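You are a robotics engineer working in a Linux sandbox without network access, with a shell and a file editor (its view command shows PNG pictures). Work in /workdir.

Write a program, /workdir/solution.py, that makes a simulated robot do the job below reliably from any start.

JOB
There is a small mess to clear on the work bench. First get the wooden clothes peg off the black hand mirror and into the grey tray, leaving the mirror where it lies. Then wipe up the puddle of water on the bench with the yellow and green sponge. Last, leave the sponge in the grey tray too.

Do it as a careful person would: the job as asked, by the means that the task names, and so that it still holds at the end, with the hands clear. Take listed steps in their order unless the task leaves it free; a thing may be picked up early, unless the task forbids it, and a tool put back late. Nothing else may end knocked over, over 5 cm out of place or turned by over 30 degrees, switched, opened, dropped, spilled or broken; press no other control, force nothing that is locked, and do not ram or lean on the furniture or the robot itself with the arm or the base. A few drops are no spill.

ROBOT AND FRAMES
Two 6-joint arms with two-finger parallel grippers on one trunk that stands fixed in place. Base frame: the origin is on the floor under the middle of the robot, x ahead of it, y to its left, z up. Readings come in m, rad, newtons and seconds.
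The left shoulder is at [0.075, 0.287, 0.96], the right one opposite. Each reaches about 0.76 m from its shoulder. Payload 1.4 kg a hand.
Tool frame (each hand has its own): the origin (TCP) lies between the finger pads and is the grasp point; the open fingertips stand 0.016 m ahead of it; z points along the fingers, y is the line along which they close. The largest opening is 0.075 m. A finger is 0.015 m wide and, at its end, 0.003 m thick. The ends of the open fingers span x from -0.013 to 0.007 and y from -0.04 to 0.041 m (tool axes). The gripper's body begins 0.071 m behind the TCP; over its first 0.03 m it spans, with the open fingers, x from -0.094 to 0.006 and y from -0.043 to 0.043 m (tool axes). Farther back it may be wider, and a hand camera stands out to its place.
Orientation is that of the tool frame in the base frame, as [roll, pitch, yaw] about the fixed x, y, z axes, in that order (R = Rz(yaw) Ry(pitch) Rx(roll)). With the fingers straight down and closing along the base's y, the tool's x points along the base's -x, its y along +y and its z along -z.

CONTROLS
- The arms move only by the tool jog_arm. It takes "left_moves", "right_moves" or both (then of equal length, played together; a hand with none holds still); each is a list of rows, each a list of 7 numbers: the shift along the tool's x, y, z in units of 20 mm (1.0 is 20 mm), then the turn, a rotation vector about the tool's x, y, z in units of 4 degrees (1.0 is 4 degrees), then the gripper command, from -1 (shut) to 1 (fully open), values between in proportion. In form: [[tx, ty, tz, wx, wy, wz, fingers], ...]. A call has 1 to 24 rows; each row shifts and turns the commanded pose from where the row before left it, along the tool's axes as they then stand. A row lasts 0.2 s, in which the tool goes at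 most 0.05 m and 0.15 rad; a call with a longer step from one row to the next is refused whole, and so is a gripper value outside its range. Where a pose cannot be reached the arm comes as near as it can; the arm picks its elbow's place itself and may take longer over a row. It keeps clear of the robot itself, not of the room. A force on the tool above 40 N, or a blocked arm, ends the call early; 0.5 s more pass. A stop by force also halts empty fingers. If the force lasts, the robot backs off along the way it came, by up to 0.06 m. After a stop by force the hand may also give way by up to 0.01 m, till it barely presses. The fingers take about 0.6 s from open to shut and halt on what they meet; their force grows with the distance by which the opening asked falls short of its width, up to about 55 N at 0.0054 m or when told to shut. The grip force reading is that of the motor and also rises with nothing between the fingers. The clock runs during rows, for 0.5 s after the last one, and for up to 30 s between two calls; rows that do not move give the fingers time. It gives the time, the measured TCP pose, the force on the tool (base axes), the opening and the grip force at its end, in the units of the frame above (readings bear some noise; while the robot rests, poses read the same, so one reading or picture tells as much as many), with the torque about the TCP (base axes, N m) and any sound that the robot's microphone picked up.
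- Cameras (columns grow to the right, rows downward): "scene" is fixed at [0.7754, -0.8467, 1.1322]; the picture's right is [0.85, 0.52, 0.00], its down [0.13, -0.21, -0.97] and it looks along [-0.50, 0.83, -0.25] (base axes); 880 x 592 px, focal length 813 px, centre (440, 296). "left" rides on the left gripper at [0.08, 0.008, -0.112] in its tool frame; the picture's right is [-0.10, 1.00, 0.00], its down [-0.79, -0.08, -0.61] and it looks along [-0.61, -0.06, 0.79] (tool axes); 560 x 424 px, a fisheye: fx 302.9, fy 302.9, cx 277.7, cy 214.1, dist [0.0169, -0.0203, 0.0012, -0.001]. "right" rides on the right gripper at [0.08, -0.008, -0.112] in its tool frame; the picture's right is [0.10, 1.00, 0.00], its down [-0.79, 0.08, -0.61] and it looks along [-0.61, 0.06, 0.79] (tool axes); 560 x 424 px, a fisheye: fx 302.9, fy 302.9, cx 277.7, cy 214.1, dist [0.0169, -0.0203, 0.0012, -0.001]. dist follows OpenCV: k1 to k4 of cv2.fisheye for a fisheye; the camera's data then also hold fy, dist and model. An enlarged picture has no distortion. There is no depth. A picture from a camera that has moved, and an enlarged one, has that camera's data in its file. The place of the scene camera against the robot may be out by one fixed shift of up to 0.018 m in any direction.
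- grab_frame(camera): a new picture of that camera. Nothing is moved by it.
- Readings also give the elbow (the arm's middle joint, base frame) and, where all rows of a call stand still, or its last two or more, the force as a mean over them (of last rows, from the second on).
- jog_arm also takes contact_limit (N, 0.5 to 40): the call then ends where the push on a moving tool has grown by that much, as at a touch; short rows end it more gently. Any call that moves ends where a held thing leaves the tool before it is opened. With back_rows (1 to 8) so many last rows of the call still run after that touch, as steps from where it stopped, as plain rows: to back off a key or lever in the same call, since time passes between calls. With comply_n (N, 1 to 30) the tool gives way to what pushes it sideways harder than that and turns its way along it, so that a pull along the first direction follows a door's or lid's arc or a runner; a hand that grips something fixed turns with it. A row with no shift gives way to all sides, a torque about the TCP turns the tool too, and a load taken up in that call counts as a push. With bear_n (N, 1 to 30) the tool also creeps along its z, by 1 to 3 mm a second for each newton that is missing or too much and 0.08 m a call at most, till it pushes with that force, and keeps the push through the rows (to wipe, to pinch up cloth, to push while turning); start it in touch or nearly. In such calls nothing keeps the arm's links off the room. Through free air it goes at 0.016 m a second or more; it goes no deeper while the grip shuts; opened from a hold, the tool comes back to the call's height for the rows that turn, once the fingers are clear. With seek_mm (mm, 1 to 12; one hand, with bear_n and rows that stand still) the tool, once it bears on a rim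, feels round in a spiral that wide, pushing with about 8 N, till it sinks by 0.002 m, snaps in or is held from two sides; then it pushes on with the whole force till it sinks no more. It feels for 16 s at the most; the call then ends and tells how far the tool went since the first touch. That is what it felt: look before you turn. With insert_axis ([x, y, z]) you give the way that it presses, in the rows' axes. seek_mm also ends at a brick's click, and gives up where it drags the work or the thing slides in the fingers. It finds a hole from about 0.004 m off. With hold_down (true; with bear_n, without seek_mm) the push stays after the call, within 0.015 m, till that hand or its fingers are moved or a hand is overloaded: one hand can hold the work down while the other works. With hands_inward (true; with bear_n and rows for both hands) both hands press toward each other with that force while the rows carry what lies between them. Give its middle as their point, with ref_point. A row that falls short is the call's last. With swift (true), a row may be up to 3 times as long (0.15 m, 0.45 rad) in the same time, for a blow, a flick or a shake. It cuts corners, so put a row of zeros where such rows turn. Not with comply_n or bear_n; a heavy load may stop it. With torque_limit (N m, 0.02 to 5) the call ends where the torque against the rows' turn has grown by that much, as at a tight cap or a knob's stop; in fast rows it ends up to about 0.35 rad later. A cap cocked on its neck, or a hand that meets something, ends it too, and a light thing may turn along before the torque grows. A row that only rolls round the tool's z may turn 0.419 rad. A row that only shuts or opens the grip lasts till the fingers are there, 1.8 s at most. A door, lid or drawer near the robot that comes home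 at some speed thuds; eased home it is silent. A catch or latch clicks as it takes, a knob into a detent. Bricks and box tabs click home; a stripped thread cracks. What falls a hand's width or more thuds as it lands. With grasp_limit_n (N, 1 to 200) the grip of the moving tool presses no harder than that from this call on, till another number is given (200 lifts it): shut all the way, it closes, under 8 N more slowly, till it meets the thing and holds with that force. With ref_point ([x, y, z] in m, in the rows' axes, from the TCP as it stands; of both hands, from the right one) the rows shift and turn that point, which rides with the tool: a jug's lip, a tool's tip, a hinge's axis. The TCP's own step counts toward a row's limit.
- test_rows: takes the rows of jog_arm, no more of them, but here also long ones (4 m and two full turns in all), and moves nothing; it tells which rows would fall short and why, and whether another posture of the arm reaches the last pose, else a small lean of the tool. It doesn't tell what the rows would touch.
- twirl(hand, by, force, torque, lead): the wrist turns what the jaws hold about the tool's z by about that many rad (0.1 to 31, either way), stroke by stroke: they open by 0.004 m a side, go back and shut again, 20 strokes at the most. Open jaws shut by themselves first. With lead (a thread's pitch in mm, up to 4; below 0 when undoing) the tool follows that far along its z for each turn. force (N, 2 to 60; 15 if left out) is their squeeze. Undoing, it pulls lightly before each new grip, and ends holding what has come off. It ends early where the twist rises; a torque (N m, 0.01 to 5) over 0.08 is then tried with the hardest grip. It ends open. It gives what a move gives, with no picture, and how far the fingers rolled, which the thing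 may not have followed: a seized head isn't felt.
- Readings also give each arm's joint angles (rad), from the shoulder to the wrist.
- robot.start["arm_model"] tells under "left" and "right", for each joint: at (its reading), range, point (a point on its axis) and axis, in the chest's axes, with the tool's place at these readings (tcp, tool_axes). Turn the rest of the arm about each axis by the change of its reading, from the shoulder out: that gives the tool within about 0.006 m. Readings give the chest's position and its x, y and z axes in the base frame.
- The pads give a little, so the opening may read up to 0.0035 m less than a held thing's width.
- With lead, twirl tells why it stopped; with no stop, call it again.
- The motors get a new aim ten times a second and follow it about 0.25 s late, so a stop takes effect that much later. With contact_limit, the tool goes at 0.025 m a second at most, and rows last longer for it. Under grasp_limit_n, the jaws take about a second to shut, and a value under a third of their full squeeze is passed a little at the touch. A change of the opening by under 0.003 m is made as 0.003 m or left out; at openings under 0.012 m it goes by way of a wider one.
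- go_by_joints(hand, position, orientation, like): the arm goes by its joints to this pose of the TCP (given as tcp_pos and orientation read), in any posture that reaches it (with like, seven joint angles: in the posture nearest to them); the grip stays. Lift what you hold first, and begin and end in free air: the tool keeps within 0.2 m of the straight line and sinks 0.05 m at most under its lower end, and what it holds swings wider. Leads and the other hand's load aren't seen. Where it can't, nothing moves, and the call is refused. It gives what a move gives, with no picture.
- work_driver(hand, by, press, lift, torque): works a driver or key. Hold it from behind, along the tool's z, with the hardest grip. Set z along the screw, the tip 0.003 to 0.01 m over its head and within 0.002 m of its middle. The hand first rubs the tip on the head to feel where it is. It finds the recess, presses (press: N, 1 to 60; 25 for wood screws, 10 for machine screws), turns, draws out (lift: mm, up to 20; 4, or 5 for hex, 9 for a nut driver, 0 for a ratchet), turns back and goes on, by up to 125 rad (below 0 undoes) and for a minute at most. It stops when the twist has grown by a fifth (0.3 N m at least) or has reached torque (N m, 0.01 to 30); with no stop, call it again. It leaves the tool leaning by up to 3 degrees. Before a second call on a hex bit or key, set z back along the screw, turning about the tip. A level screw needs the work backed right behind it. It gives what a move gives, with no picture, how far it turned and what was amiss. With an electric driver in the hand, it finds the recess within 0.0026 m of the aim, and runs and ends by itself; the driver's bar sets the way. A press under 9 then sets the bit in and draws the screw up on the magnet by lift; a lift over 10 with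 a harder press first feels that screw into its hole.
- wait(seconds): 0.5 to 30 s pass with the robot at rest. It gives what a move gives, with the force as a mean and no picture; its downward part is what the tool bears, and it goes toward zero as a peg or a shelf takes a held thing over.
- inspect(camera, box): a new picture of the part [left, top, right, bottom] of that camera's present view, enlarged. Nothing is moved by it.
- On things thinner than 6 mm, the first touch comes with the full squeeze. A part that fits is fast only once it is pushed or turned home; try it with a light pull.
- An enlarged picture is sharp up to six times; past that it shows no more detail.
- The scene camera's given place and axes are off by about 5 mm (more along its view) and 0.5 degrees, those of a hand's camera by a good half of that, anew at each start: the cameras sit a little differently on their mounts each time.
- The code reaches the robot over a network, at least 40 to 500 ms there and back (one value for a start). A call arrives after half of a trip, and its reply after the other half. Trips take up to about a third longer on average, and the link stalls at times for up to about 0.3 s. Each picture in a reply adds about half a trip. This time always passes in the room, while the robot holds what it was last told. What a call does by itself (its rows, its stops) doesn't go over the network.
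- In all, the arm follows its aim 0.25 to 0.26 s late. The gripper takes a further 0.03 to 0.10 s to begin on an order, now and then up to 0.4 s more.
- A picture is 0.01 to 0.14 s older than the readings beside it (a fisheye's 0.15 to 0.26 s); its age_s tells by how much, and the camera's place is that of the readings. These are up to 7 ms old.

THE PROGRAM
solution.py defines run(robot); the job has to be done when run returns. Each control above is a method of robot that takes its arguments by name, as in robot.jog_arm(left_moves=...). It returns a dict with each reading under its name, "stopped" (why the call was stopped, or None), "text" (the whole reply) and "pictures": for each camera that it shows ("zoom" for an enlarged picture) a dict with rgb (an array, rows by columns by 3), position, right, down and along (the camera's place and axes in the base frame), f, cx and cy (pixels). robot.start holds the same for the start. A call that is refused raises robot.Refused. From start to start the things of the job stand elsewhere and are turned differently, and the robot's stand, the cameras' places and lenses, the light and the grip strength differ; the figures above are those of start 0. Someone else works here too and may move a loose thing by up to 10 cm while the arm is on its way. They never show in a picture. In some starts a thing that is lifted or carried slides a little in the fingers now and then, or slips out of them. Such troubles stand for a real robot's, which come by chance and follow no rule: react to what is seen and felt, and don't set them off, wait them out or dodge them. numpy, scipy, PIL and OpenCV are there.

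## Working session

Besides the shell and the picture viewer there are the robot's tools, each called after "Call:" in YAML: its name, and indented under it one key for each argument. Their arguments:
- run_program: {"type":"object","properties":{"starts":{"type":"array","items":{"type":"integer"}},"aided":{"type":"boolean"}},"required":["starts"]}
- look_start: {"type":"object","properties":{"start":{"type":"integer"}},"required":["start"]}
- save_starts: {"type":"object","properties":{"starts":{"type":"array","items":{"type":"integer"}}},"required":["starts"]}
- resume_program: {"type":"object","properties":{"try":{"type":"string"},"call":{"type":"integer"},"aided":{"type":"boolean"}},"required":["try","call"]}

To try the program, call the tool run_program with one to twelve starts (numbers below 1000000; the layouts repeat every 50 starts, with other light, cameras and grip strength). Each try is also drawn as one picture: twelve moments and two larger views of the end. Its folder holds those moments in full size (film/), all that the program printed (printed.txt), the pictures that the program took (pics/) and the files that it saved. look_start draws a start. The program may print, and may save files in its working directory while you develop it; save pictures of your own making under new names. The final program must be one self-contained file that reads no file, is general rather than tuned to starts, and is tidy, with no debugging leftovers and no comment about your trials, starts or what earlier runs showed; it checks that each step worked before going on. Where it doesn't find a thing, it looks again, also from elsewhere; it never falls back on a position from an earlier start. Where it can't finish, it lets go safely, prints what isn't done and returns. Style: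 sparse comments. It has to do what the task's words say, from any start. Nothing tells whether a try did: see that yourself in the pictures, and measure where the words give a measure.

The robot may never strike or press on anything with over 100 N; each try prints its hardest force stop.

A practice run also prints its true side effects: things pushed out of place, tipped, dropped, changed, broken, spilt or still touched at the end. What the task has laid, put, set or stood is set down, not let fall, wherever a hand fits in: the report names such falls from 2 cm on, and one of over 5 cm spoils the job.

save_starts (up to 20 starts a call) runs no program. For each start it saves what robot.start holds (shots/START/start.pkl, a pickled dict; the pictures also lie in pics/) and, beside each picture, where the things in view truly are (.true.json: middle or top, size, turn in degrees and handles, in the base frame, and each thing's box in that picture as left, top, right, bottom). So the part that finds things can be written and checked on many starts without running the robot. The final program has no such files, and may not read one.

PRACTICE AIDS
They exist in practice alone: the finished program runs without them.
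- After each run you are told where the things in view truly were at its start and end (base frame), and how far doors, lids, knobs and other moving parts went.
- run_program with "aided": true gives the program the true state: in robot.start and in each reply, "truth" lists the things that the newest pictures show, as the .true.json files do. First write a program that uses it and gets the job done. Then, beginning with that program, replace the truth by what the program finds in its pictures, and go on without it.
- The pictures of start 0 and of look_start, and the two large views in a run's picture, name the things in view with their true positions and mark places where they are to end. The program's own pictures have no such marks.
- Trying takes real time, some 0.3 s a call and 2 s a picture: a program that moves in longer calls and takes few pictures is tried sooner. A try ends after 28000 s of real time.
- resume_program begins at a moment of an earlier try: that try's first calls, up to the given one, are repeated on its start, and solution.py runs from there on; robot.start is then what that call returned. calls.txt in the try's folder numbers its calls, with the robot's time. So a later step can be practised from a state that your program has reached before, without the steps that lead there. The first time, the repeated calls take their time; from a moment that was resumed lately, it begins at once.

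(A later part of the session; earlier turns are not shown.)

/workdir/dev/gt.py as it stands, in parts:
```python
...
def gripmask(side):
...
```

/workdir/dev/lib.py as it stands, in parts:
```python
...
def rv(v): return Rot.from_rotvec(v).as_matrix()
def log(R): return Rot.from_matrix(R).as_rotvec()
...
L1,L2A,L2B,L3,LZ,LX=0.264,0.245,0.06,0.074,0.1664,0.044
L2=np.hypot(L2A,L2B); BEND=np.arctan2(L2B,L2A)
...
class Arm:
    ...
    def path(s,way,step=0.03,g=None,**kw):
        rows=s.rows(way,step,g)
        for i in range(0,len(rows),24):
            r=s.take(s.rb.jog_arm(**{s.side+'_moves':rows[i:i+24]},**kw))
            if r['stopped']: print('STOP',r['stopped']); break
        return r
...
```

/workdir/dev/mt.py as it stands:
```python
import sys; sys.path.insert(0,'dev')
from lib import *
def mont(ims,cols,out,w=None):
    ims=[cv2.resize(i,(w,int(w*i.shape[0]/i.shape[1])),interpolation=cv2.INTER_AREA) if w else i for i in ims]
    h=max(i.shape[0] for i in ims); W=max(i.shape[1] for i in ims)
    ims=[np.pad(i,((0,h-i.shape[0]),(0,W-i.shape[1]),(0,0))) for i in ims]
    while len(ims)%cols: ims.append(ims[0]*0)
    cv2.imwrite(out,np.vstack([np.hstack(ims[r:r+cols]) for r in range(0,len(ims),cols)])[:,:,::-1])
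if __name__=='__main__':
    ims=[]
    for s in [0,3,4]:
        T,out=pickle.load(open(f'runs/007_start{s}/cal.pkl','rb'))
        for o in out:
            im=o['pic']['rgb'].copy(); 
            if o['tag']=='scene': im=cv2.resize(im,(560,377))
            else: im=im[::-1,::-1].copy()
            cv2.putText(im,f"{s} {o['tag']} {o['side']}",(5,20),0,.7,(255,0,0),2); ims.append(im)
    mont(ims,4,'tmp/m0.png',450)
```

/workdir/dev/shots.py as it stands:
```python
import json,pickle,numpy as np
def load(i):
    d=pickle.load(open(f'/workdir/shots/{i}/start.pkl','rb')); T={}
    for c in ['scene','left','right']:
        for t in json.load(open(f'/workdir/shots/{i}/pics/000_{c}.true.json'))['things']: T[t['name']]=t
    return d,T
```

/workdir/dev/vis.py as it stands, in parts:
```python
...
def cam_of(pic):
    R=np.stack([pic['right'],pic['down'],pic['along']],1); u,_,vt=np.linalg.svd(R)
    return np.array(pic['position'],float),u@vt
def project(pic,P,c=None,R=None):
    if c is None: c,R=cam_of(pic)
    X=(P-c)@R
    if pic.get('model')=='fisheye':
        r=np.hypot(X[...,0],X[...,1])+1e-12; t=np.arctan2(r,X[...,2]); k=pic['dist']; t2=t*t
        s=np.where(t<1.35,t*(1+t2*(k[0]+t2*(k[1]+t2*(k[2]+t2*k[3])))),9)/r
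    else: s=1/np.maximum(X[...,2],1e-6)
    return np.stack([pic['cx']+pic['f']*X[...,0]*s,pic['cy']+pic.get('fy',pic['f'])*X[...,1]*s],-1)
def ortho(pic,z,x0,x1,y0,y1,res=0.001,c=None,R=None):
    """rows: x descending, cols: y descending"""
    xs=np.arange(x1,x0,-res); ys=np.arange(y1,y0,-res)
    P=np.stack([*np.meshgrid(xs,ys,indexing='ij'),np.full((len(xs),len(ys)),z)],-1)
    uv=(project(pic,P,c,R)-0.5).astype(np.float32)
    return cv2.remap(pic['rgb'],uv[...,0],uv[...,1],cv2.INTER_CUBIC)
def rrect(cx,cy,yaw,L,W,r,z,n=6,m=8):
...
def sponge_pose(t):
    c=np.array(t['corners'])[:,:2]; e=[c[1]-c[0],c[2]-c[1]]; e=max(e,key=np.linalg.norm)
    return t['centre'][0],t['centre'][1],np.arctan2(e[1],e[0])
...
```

View /workdir/tmp/m0.png

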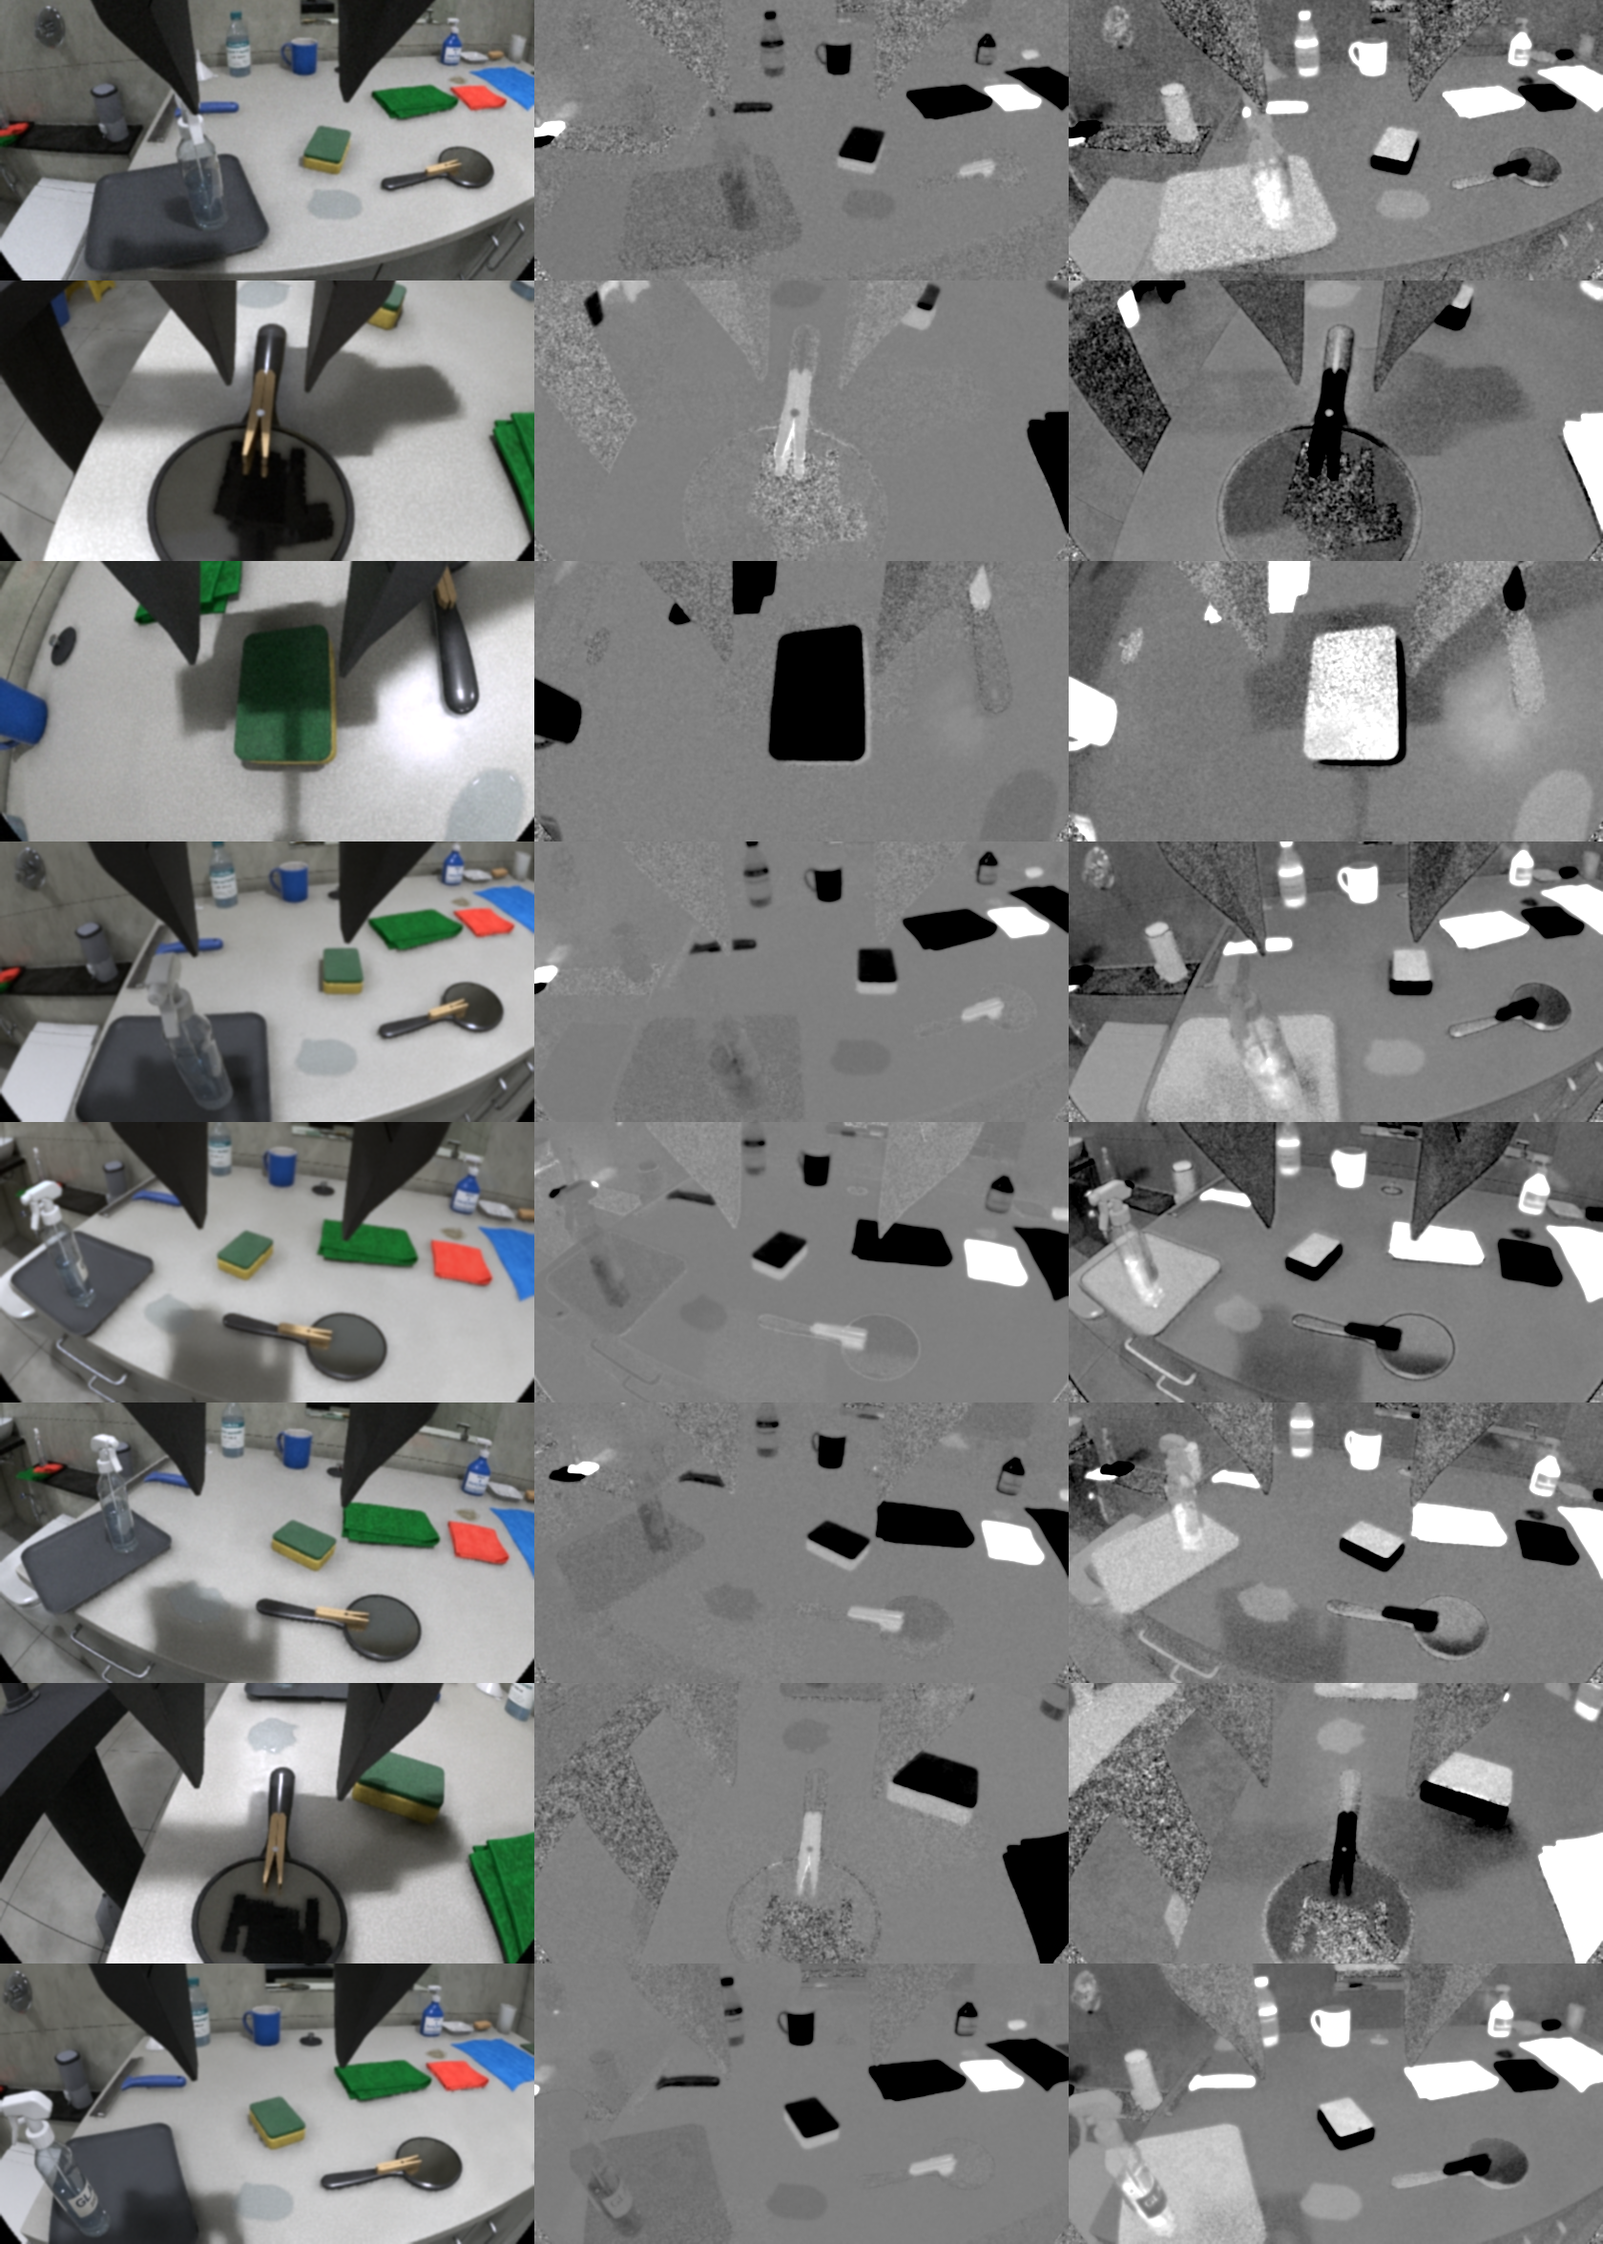

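```bash
cd /workdir; cat > tmp/t.py <<'E'
import sys; sys.path.insert(0,'dev')
from mt import *; from gt import *
import collections
S=collections.defaultdict(list); ims=[]; GT={}
for s in [0,3,4,6,7,14,16,21,25,26,27,28]:
    T,out=pickle.load(open(f'runs/007_start{s}/cal.pkl','rb')); m=np.array(T['hand mirror']['centre'])
    if s==0: print(T.keys()); print(T['clothes peg'],T['hand mirror'],T['sponge'],T['tray'],T.get('spray bottle'),sep='\n')
    for o in out:
        if o['tag']=='scene': continue
        pic=o['pic']; gm=gripmask(o['side']); im=cv2.GaussianBlur(pic['rgb'].astype(np.float32),(0,0),1)
        c0,R0,e,nn,sd=fit(pic,o['side'],T,m[0]-.12); GT[s,o['tag']]=(c0,R0,e,nn,sd)
        def px(P):
            u=project(pic,P,c0,R0).reshape(-1,2).astype(int); u=u[(u[:,0]>=0)&(u[:,0]<560)&(u[:,1]>=0)&(u[:,1]<424)]; u=u[gm[u[:,1],u[:,0]]==0]; return im[u[:,1],u[:,0]]
        X,Y=np.meshgrid(np.arange(.4,.7,.005),np.arange(-.4,.35,.005)); c=px(np.stack([X,Y,X*0+.8],-1))
        l=c.mean(1); k=(l>np.percentile(l,50))&(l<np.percentile(l,90)); b=np.median(c[k],0)
        if sd[:3].max()>0.5: continue
        tr=T['tray']; sp=sponge_pose(T['sponge'])
        side=rrect(*sp,0.096,0.066,0.01,0.812,2,10); vis=((c0-side[0])*side[1]).sum(1)/np.linalg.norm(c0-side[0],axis=1)>0.4
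        for name,P in dict(tray=rrect(*tr['centre'][:2],np.radians(tr['yaw']),.21,.16,.02,.804)[0],green=rrect(*sp,.07,.04,.005,.832)[0],yellow=side[0][vis],
            peg=rrect(m[0],m[1]+.015,0,.006,.025,.001,.822)[0],handle=rrect(m[0],m[1]+.085,0,.012,.04,.001,.81)[0],glass=rrect(m[0],m[1]-.07,0,.06,.06,.029,.81)[0],
            puddle=rrect(m[0]-.02,m[1]+.2,0,.03,.03,.014,.8)[0],bench=rrect(m[0],m[1]-.06,0,.16,.16,.079,.8)[0][15:]).items():
            c=px(P)
            if len(c):
                n=np.log(c/b+.04); S[name].append(np.c_[(c/b).mean(1),n[:,0]-n[:,1],n[:,2]-n[:,0]])
        if o['tag']=='P2' and len(ims)<6: ims.append(ortho(pic,.822,m[0]-.025,m[0]+.025,m[1]-.05,m[1]+.05,.0002,c0,R0))
pickle.dump(GT,open('tmp/GT.pkl','wb'))
for k,v in S.items():
    v=np.vstack(v); print(k.ljust(7),*[np.round(np.percentile(v[:,i],[3,15,50,85,97]),2) for i in range(3)])
for im in ims:
    for y in range(0,500,50): cv2.line(im,(y,0),(y,8),(0,0,255),1)
    for y in range(25,250,50): cv2.line(im,(0,y),(8,y),(0,0,255),1)
for s in [0,14,16]:
    T,out=pickle.load(open(f'runs/007_start{s}/cal.pkl','rb'))
    for side in ['left','right']:
        mx=np.max([o['pic']['rgb'] for o in out if o['side']==side and o['tag'] in('L1','L2','R1','P1')],0)
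        ims.append(cv2.resize(mx[160:285,155:405],None,fx=2,fy=2,interpolation=cv2.INTER_CUBIC))
mont(ims,3,'tmp/m0.png')
E
python3 tmp/t.py
```

```text
dict_keys(['clothes peg', 'tray', 'sponge', 'hand mirror', 'labelled spray trigger', 'labelled spray head', 'labelled spray bottle', 'beige jaw'])
{'name': 'clothes peg', 'centre': [0.496, -0.2, 0.817], 'size': [0.072, 0.007, 0.01], 'yaw': -90.0, 'tilt': 1, 'foot_top_z': [0.811, 0.822]}
{'name': 'hand mirror', 'centre': [0.5, -0.2, 0.806], 'size': [0.235, 0.115, 0.012], 'yaw': -90.0, 'tilt': 0, 'foot_top_z': [0.8, 0.812], 'handles': [[0.5, -0.129, 0.806]]}
{'name': 'sponge', 'centre': [0.599, -0.017, 0.816], 'corners': [[0.653, -0.012, 0.817], [0.574, 0.031, 0.803], [0.545, -0.022, 0.817], [0.624, -0.065, 0.829]], 'top_z': 0.832}
{'name': 'tray', 'centre': [0.481, 0.242, 0.808], 'size': [0.255, 0.205, 0.016], 'yaw': 106.0, 'tilt': 0, 'foot_top_z': [0.8, 0.816]}
None
tray    [0.19 0.32 0.4  0.46 0.56] [-0.08 -0.04 -0.03 -0.02  0.01] [-0.06  0.05  0.1   0.12  0.15]
green   [0.15 0.22 0.47 0.53 0.61] [-0.56 -0.4  -0.32 -0.26 -0.13] [0.04 0.09 0.12 0.15 0.18]
yellow  [0.18 0.32 0.51 0.59 0.65] [0.   0.1  0.11 0.12 0.13] [-0.97 -0.8  -0.73 -0.65 -0.04]
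peg     [0.38 0.5  0.92 1.02 1.06] [0.11 0.12 0.14 0.16 0.17] [-0.49 -0.45 -0.37 -0.33 -0.29]
handle  [0.19 0.27 0.34 0.47 0.86] [-0.03 -0.01 -0.    0.01  0.03] [-0.04 -0.    0.03  0.06  0.09]
glass   [0.04 0.12 0.41 0.49 0.67] [-0.04 -0.03  0.    0.04  0.13] [-0.38 -0.15 -0.07  0.    0.03]
puddle  [0.63 0.88 0.93 1.02 1.07] [-0.04 -0.04 -0.03 -0.03 -0.02] [0.03 0.05 0.05 0.06 0.06]
bench   [0.54 0.92 1.05 1.11 1.18] [-0.01 -0.    0.    0.01  0.01] [-0.04 -0.01  0.    0.01  0.01]
```

View /workdir/tmp/m0.png

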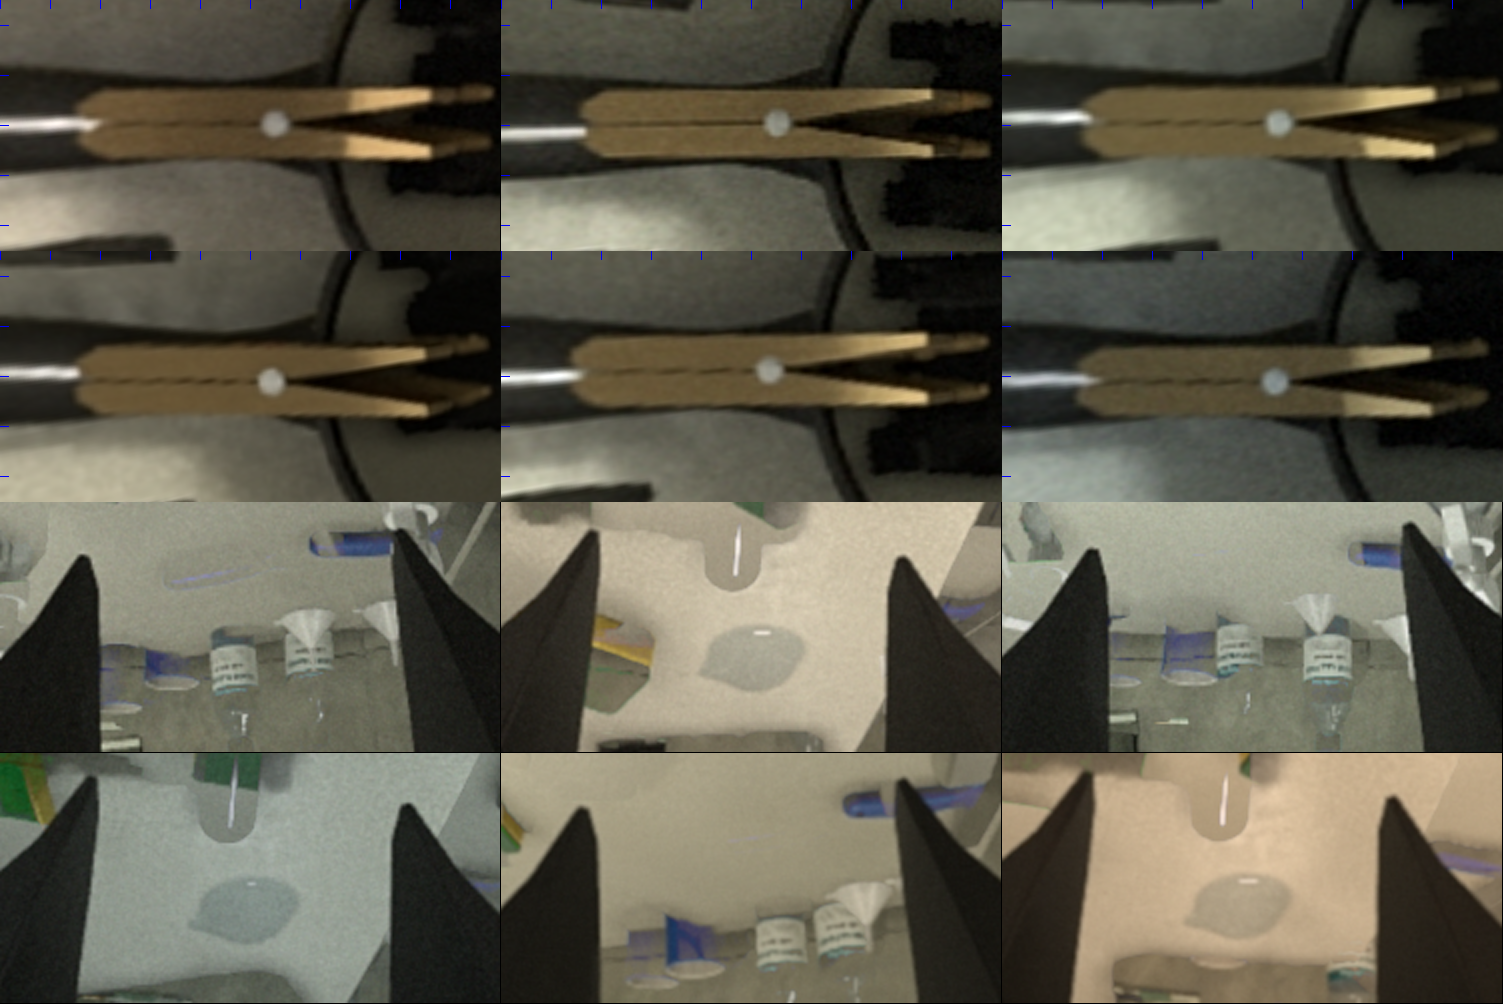

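```bash
cd /workdir; cat > tmp/t.py <<'E'
import sys; sys.path.insert(0,'dev')
from mt import *; from gt import *; import shots
def tips(g,guess):
    out=[]
    for u,v in guess:
        u0,v0=int(u)-18,int(v)-18; w=cv2.resize(g[v0:v0+44,u0:u0+36].astype(np.float32),None,fx=4,fy=4,interpolation=cv2.INTER_CUBIC)
        lo=np.percentile(w[-24:],10); m=(w<lo+0.4*(np.percentile(w[:100],30)-lo)).astype(np.uint8)
        n,lab=cv2.connectedComponents(m); k=np.bincount(lab[-1][m[-1]>0]).argmax(); ys,xs=np.nonzero(lab==k); t=ys.min()
        out.append([u0+(xs[ys==t+12].mean()+.5)/4,v0+t/4] if t>0 else [np.nan]*2)
    return np.array(out)
R={}
for side,guess in dict(left=[(200,186),(355,175)],right=[(201,174),(355,186)]).items():
    A=[]
    for i in range(30):
        d,T=shots.load(i); pic=d['pictures'][side]; A.append(tips(pic['rgb'].mean(2),guess).ravel())
    A=np.array(A); print(side,np.nanmedian(A,0),np.nanmean(A,0),np.nanstd(A,0),np.isnan(A).any(1).sum())
    for s in [0,3,4,6,7,14,16]:
        T,out=pickle.load(open(f'runs/007_start{s}/cal.pkl','rb'))
        mx=np.max([o['pic']['rgb'].mean(2) for o in out if o['side']==side and o['tag'] in('L1','L2','R1','P1')],0)
        print('  ',s,A[s],tips(mx,guess).ravel())
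    p=np.array(d[side+'_tcp_pos']); Rt=Rot.from_euler('xyz',d[side+'_orientation']).as_matrix(); c,Rc=cam_of(pic); c=Rt.T@(c-p); Rc=Rt.T@Rc; print(c,Rc)
    m=np.nanmean(A,0)
    r=least_squares(lambda x:(project(pic,np.array([[x[0],x[2]-.039,x[1]],[x[0],x[2]+.039,x[1]]]),c,Rc).ravel()-m),[0,.016,0]); print(r.x,r.fun)
E
python3 tmp/t.py
cat > tmp/t2.py <<'E'
import sys; sys.path.insert(0,'dev')
from mt import *; from gt import *
SPH=[(0,.04,.005,.008),(0,-.04,.005,.008),(-.01,.046,-.025,.018),(-.01,-.046,-.025,.018),(-.035,.05,-.06,.03),(-.035,-.05,-.06,.03),(-.07,.03,-.085,.03),(-.07,-.03,-.085,.03),(-.02,.03,-.09,.03),(-.02,-.03,-.09,.03),
 (-.044,0,-.125,.04),(-.044,0,-.166,.04),(.03,0,-.13,.015),(.082,0,-.118,.025)]
ims=[]
for s in [0,3,4,6,7,14,16,21,25,26,27,28]:
    T,out=pickle.load(open(f'runs/007_start{s}/cal.pkl','rb')); o=out[-1]; pic=o['pic']; c,Rc=cam_of(pic); im=cv2.resize(pic['rgb'],None,fx=2,fy=2,interpolation=cv2.INTER_CUBIC); im=(255*(im/255.)**.6).astype(np.uint8)
    q=o['q']; sg=1 if o['side']=='left' else -1; az=-sg*q[0]; er=np.array([np.cos(az),np.sin(az),0]); Z=np.array([0,0,1.]); d=lambda a: er*np.sin(a)+Z*np.cos(a)
    sh=np.array([.06,.3*sg,.96])+.02*er; el=sh+L1*d(q[1]); w4=el+L2*d(q[1]+q[2]-BEND); a=q[1]+q[2]+q[3]; W=w4+L3*d(a)
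    B=[(o['p']+o['R']@np.array(x[:3]),x[3]) for x in SPH]+[(sh,.035),(el,.035),(w4,.035),(w4+.06*d(a-np.pi/2)*0+.037*d(a),.01),(W+.055*d(a-np.pi/2),.035)]
    for P,r in B:
        u=project(pic,P)*2; cv2.circle(im,(int(u[0]),int(u[1])),int(2*r*pic['f']/((P-c)@Rc[:,2])),(255,255,0),1)
    u=(project(pic,W)*2).astype(int); im=np.pad(im,((400,400),(400,400),(0,0))); ims.append(im[u[1]+400-230:u[1]+400+320,u[0]+400-300:u[0]+400+300])
mont([ims[i] for i in (0,2,3,4,7,8)],3,'tmp/m0.png')
E
python3 tmp/t2.py
```

```text
Traceback (most recent call last):
  File "/workdir/tmp/t.py", line 15, in <module>
    d,T=shots.load(i); pic=d['pictures'][side]; A.append(tips(pic['rgb'].mean(2),guess).ravel())
                                                         ~~~~^^^^^^^^^^^^^^^^^^^^^^^^^^
  File "/workdir/tmp/t.py", line 8, in tips
    n,lab=cv2.connectedComponents(m); k=np.bincount(lab[-1][m[-1]>0]).argmax(); ys,xs=np.nonzero(lab==k); t=ys.min()
                                        ~~~~~~~~~~~~~~~~~~~~~~~~~~~~~~~~~~~~^^
ValueError: attempt to get argmax of an empty sequence
```

View /workdir/tmp/m0.png

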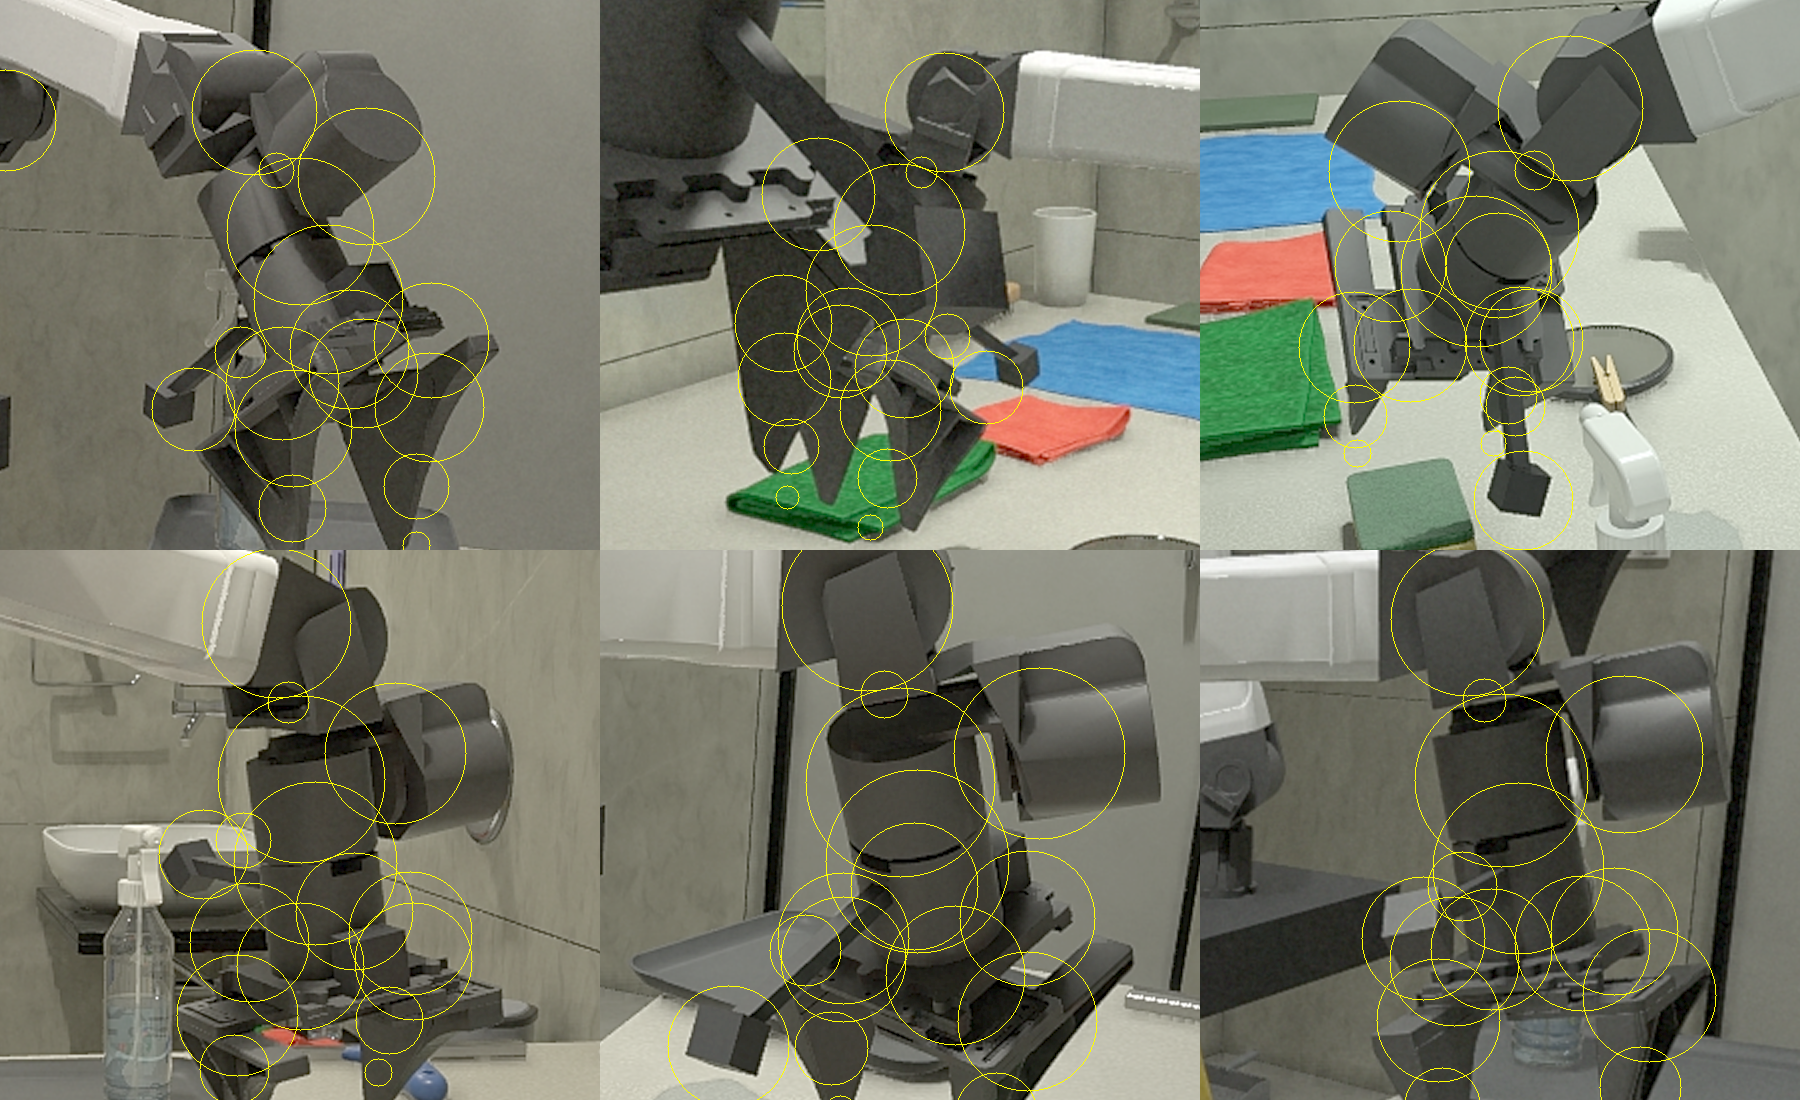

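```bash
cd /workdir; sed -i 's/        n,lab=cv2.connectedComponents(m);/        if not m[-1].any(): out.append([np.nan]*2); continue\n        n,lab=cv2.connectedComponents(m);/' tmp/t.py; python3 tmp/t.py; python3 - <<'E'
import sys; sys.path.insert(0,'/workdir/dev')
import shots,numpy as np
for i in [0,3]:
    d,T=shots.load(i)
    for k in T:
        if 'spray' in k: print(T[k])
print([k for k in d])
print([ (i,np.round(shots.load(i)[0]['left_tcp_pos'],2).tolist(),np.round(shots.load(i)[0]['right_tcp_pos'],2).tolist()) for i in range(0,30,3)])
E
```

```text
left [200.0625 183.875  357.5    171.25  ] [199.7417 183.3167 356.3837 172.4722] [2.6276 3.2659 5.3499 5.5862] 3
   0 [196.125 186.75  356.125 173.5  ] [196.375 186.5   355.5   173.5  ]
   3 [200.625 185.    359.5   172.5  ] [200.25  185.25  356.875 172.   ]
   4 [202.25 183.5  361.5  170.75] [202.25 183.5  359.   170.5 ]
   6 [202.   185.25 361.   170.75] [202.     185.25   364.6397 171.25  ]
   7 [200.25  180.    353.875 166.75 ] [200.125 179.75  355.375 166.25 ]
   14 [199.75   183.5    359.4338 168.    ] [199.625 183.5   359.375 170.5  ]
   16 [195.25 187.5  357.5  172.25] [195.375 187.5   356.625 173.25 ]
[ 0.0801  0.0078 -0.112 ] [[-0.0973 -0.787  -0.6092]
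 [ 0.9953 -0.0755 -0.0614]
 [ 0.0023 -0.6123  0.7906]]
[ 0.0051  0.0147 -0.0002] [ 0.1077  1.0467 -0.0634 -1.0203]
right [199.9375 170.5    356.75   183.75  ] [199.7625 171.2583 356.4708 184.075 ] [3.0375 4.565  3.7196 4.4778] 0
   0 [200.125 174.25  356.25  187.75 ] [200.   174.5  356.25 187.5 ]
   3 [192.25  168.    351.625 181.25 ] [192.   168.25 351.75 181.25]
   4 [200.125 177.25  351.375 190.25 ] [200.375 177.5   351.25  190.25 ]
   6 [200.   174.25 354.75 188.25] [200.   174.5  354.5  187.75]
   7 [198.   164.75 349.   178.5 ] [197.25 165.5  349.   178.5 ]
   14 [200.   171.5  359.25 185.75] [200.   171.75 359.   185.25]
   16 [197.125 169.    350.875 182.   ] [196.75 169.5  350.75 181.75]
[ 0.0791 -0.0085 -0.1123] [[ 0.0975 -0.7873 -0.6088]
 [ 0.9952  0.0774  0.0593]
 [ 0.0004 -0.6117  0.7911]]
[ 0.0043  0.0144 -0.0005] [ 0.0131 -0.2051 -0.0221  0.2103]
{'name': 'labelled spray trigger', 'centre': [0.442, 0.167, 0.978], 'handles': [[0.437, 0.165, 0.97]], 'moves': 'turns', 'axis': [0.39, -0.92, 0.0], 'pivot': [0.446, 0.169, 0.995], 'now': -0.0, 'shut_open': [0.0, 22.0], 'box': [597, 284, 612, 311]}
{'name': 'labelled spray head', 'centre': [0.46, 0.174, 0.91], 'size': [0.064, 0.028, 0.197], 'yaw': 23.0, 'tilt': 0, 'foot_top_z': [0.812, 1.009], 'box': [568, 262, 615, 339]}
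{'name': 'labelled spray bottle', 'centre': [0.465, 0.177, 0.886], 'size': [0.048, 0.047, 0.164], 'yaw': 23.0, 'tilt': 0, 'foot_top_z': [0.804, 0.968], 'box': [548, 235, 604, 315]}
{'name': 'labelled spray head', 'centre': [0.42, 0.341, 0.91], 'size': [0.064, 0.028, 0.197], 'yaw': -82.0, 'tilt': 0, 'foot_top_z': [0.812, 1.009]}
{'name': 'labelled spray bottle', 'centre': [0.421, 0.335, 0.886], 'size': [0.048, 0.047, 0.164], 'yaw': -82.0, 'tilt': 0, 'foot_top_z': [0.804, 0.968], 'box': [602, 197, 617, 234]}
['stopped', 'text', 'clock', 'left_tcp_pos', 'left_orientation', 'left_contact_force', 'left_ft_torque', 'left_finger_gap', 'left_finger_force', 'left_joint angles', 'left_elbow', 'right_tcp_pos', 'right_orientation', 'right_contact_force', 'right_ft_torque', 'right_finger_gap', 'right_finger_force', 'right_joint angles', 'right_elbow', 'chest position', 'chest axes', 'pictures', 'arm_model']
[(0, [0.26, 0.09, 1.01], [0.26, -0.46, 1.0]), (3, [0.32, 0.24, 1.01], [0.29, -0.42, 1.01]), (6, [0.28, 0.17, 1.01], [0.29, -0.42, 1.01]), (9, [0.33, 0.22, 1.01], [0.28, -0.43, 1.01]), (12, [0.31, 0.13, 1.01], [0.27, -0.45, 1.0]), (15, [0.32, 0.23, 1.01], [0.28, -0.44, 1.01]), (18, [0.26, 0.07, 1.01], [0.25, -0.48, 1.01]), (21, [0.25, 0.1, 1.01], [0.25, -0.47, 1.01]), (24, [0.3, 0.15, 1.01], [0.28, -0.43, 1.01]), (27, [0.3, 0.14, 1.01], [0.28, -0.44, 1.01])]
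```

```bash
cd /workdir; cat > tmp/t.py <<'E'
import sys; sys.path.insert(0,'dev')
from mt import *; from gt import *; import shots
print(np.ptp([shots.load(i)[0]['chest position'] for i in range(30)],axis=0), np.ptp([shots.load(i)[0]['chest axes'] for i in range(30)],axis=0).max())
def frames(side,q):
    s=1 if side=='left' else -1; az=-s*q[0]; er=np.array([np.cos(az),np.sin(az),0]); n=np.array([-er[1],er[0],0]); Z=np.array([0,0,1.]); d=lambda a: er*np.sin(a)+Z*np.cos(a)
    b=np.array([.06,.3*s,.96]); sh=b+.02*er; el=sh+L1*d(q[1]); w4=el+L2*d(q[1]+q[2]-BEND); a=q[1]+q[2]+q[3]; W=w4+L3*d(a)
    q5=(q[4]-np.pi/2)*s; z=np.cos(q5)*d(a)+np.sin(q5)*n; x0=d(a+np.pi/2); x=rv(z*(-s*q[5]))@x0; p=W+LZ*z+LX*x
    return [(b,Z),(sh,n),(el,n),(w4,n),(W,x0),(W,z)],p,np.stack([x,np.cross(z,x),z],1)
try: data=pickle.load(open('tmp/cal004.pkl','rb'))
except Exception:
    data={}
    for s in [2,3,5,20]:
        T,out=pickle.load(open(f'runs/004_start{s}/cal.pkl','rb'))
        for o in out:
            c,R,e,n,sd=fit(o['pic'],o['side'],T,T['hand mirror']['centre'][0]-0.12); c0,R0=cam_of(o['pic']); dR=R@R0.T; tcp=c+dR@(o['p']-c0)
            if sd[:3].max()<.25 and e<.7: data.setdefault((s,o['side']),[]).append((o['q'],o['p'],o['R'],tcp-o['p'],log(dR)))
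    pickle.dump(data,open('tmp/cal004.pkl','wb'))
for (s,side),L in data.items():
    Y=[];M={k:[] for k in ['world','joint','joint+mount','joint+sag','joint+sag+mount']}
    for q,p,R,dp,dw in L:
        F,p2,R2=frames(side,q); assert np.abs(R2-R).max()<.02
        J=np.array([np.r_[np.cross(a,p-o),a*.15] for o,a in F]).T; Y.append(np.r_[dp,dw*.15])
        com=F[5][0]+.06*R[:,2]; tau=np.array([a@np.cross(com-o,[0,0,-1.]) for o,a in F])
        Mt=np.zeros((6,6)); Mt[:3,:3]=R; Mt[3:,3:]=R*.15; Mt=Mt[:,[0,1,2,3,4]]
        M['world'].append(np.eye(6)); M['joint'].append(J); M['joint+mount'].append(np.c_[J,Mt]); M['joint+sag'].append(np.c_[J,(J*tau)[:,1:5]]); M['joint+sag+mount'].append(np.c_[J,(J*tau)[:,1:5],Mt])
    Y=np.concatenate(Y); line=f'{s} {side} n={len(L)}'
    for k,A in M.items():
        A=np.vstack(A); x=np.linalg.lstsq(A,Y,rcond=1e-4)[0]; r=(Y-A@x).reshape(-1,6); f=np.sqrt(len(Y)/(len(Y)-A.shape[1]))
        line+=f' | {k} {r[:,:3].std()*1000*f:.1f}mm {np.degrees(r[:,3:].std()/.15)*f:.2f}d'
        if k=='joint': xj=np.degrees(x)
    print(line,np.round(xj,1))
E
python3 tmp/t.py
```

```text
[0.0004 0.0004 0.0003] 0.0002
2 right n=11 | world 3.3mm 1.01d | joint 3.1mm 1.13d | joint+mount 3.2mm 1.08d | joint+sag 3.0mm 1.14d | joint+sag+mount 3.1mm 1.10d [-0.6 -0.  -0.6  1.3 -0.6 -3.7]
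2 left n=10 | world 2.7mm 0.75d | joint 2.6mm 0.68d | joint+mount 1.8mm 0.62d | joint+sag 2.3mm 0.66d | joint+sag+mount 1.7mm 0.63d [-0.7 -2.7  3.9 -3.2  0.4  0.9]
3 right n=11 | world 4.3mm 1.45d | joint 3.7mm 1.21d | joint+mount 3.5mm 1.25d | joint+sag 3.8mm 1.25d | joint+sag+mount 3.6mm 1.28d [-1.2 -0.2 -0.1  0.6 -2.7  2.7]
3 left n=8 | world 2.0mm 0.54d | joint 2.0mm 0.55d | joint+mount 1.6mm 0.53d | joint+sag 1.7mm 0.51d | joint+sag+mount 1.4mm 0.54d [ 0.  -0.3  0.1  0.8 -0.2 -1.5]
5 right n=13 | world 3.3mm 1.04d | joint 3.0mm 1.09d | joint+mount 3.0mm 1.02d | joint+sag 3.1mm 1.09d | joint+sag+mount 3.0mm 1.05d [-1.   0.3 -0.4  1.4 -1.6 -0.5]
5 left n=6 | world 2.4mm 0.43d | joint 2.3mm 0.55d | joint+mount 1.6mm 0.51d | joint+sag 2.0mm 0.67d | joint+sag+mount 1.5mm 0.60d [-0.7  0.4 -2.2  2.4 -1.1 -2.2]
20 right n=11 | world 4.0mm 1.15d | joint 4.2mm 1.18d | joint+mount 2.9mm 0.80d | joint+sag 3.7mm 1.31d | joint+sag+mount 2.5mm 0.83d [-1.6  3.4 -5.2  5.8 -0.9 -0.3]
20 left n=6 | world 2.9mm 0.45d | joint 2.9mm 0.30d | joint+mount 2.2mm 0.27d | joint+sag 2.3mm 0.47d | joint+sag+mount 2.0mm 0.41d [ 0.7  1.4 -2.8  3.7  1.   3.1]
```

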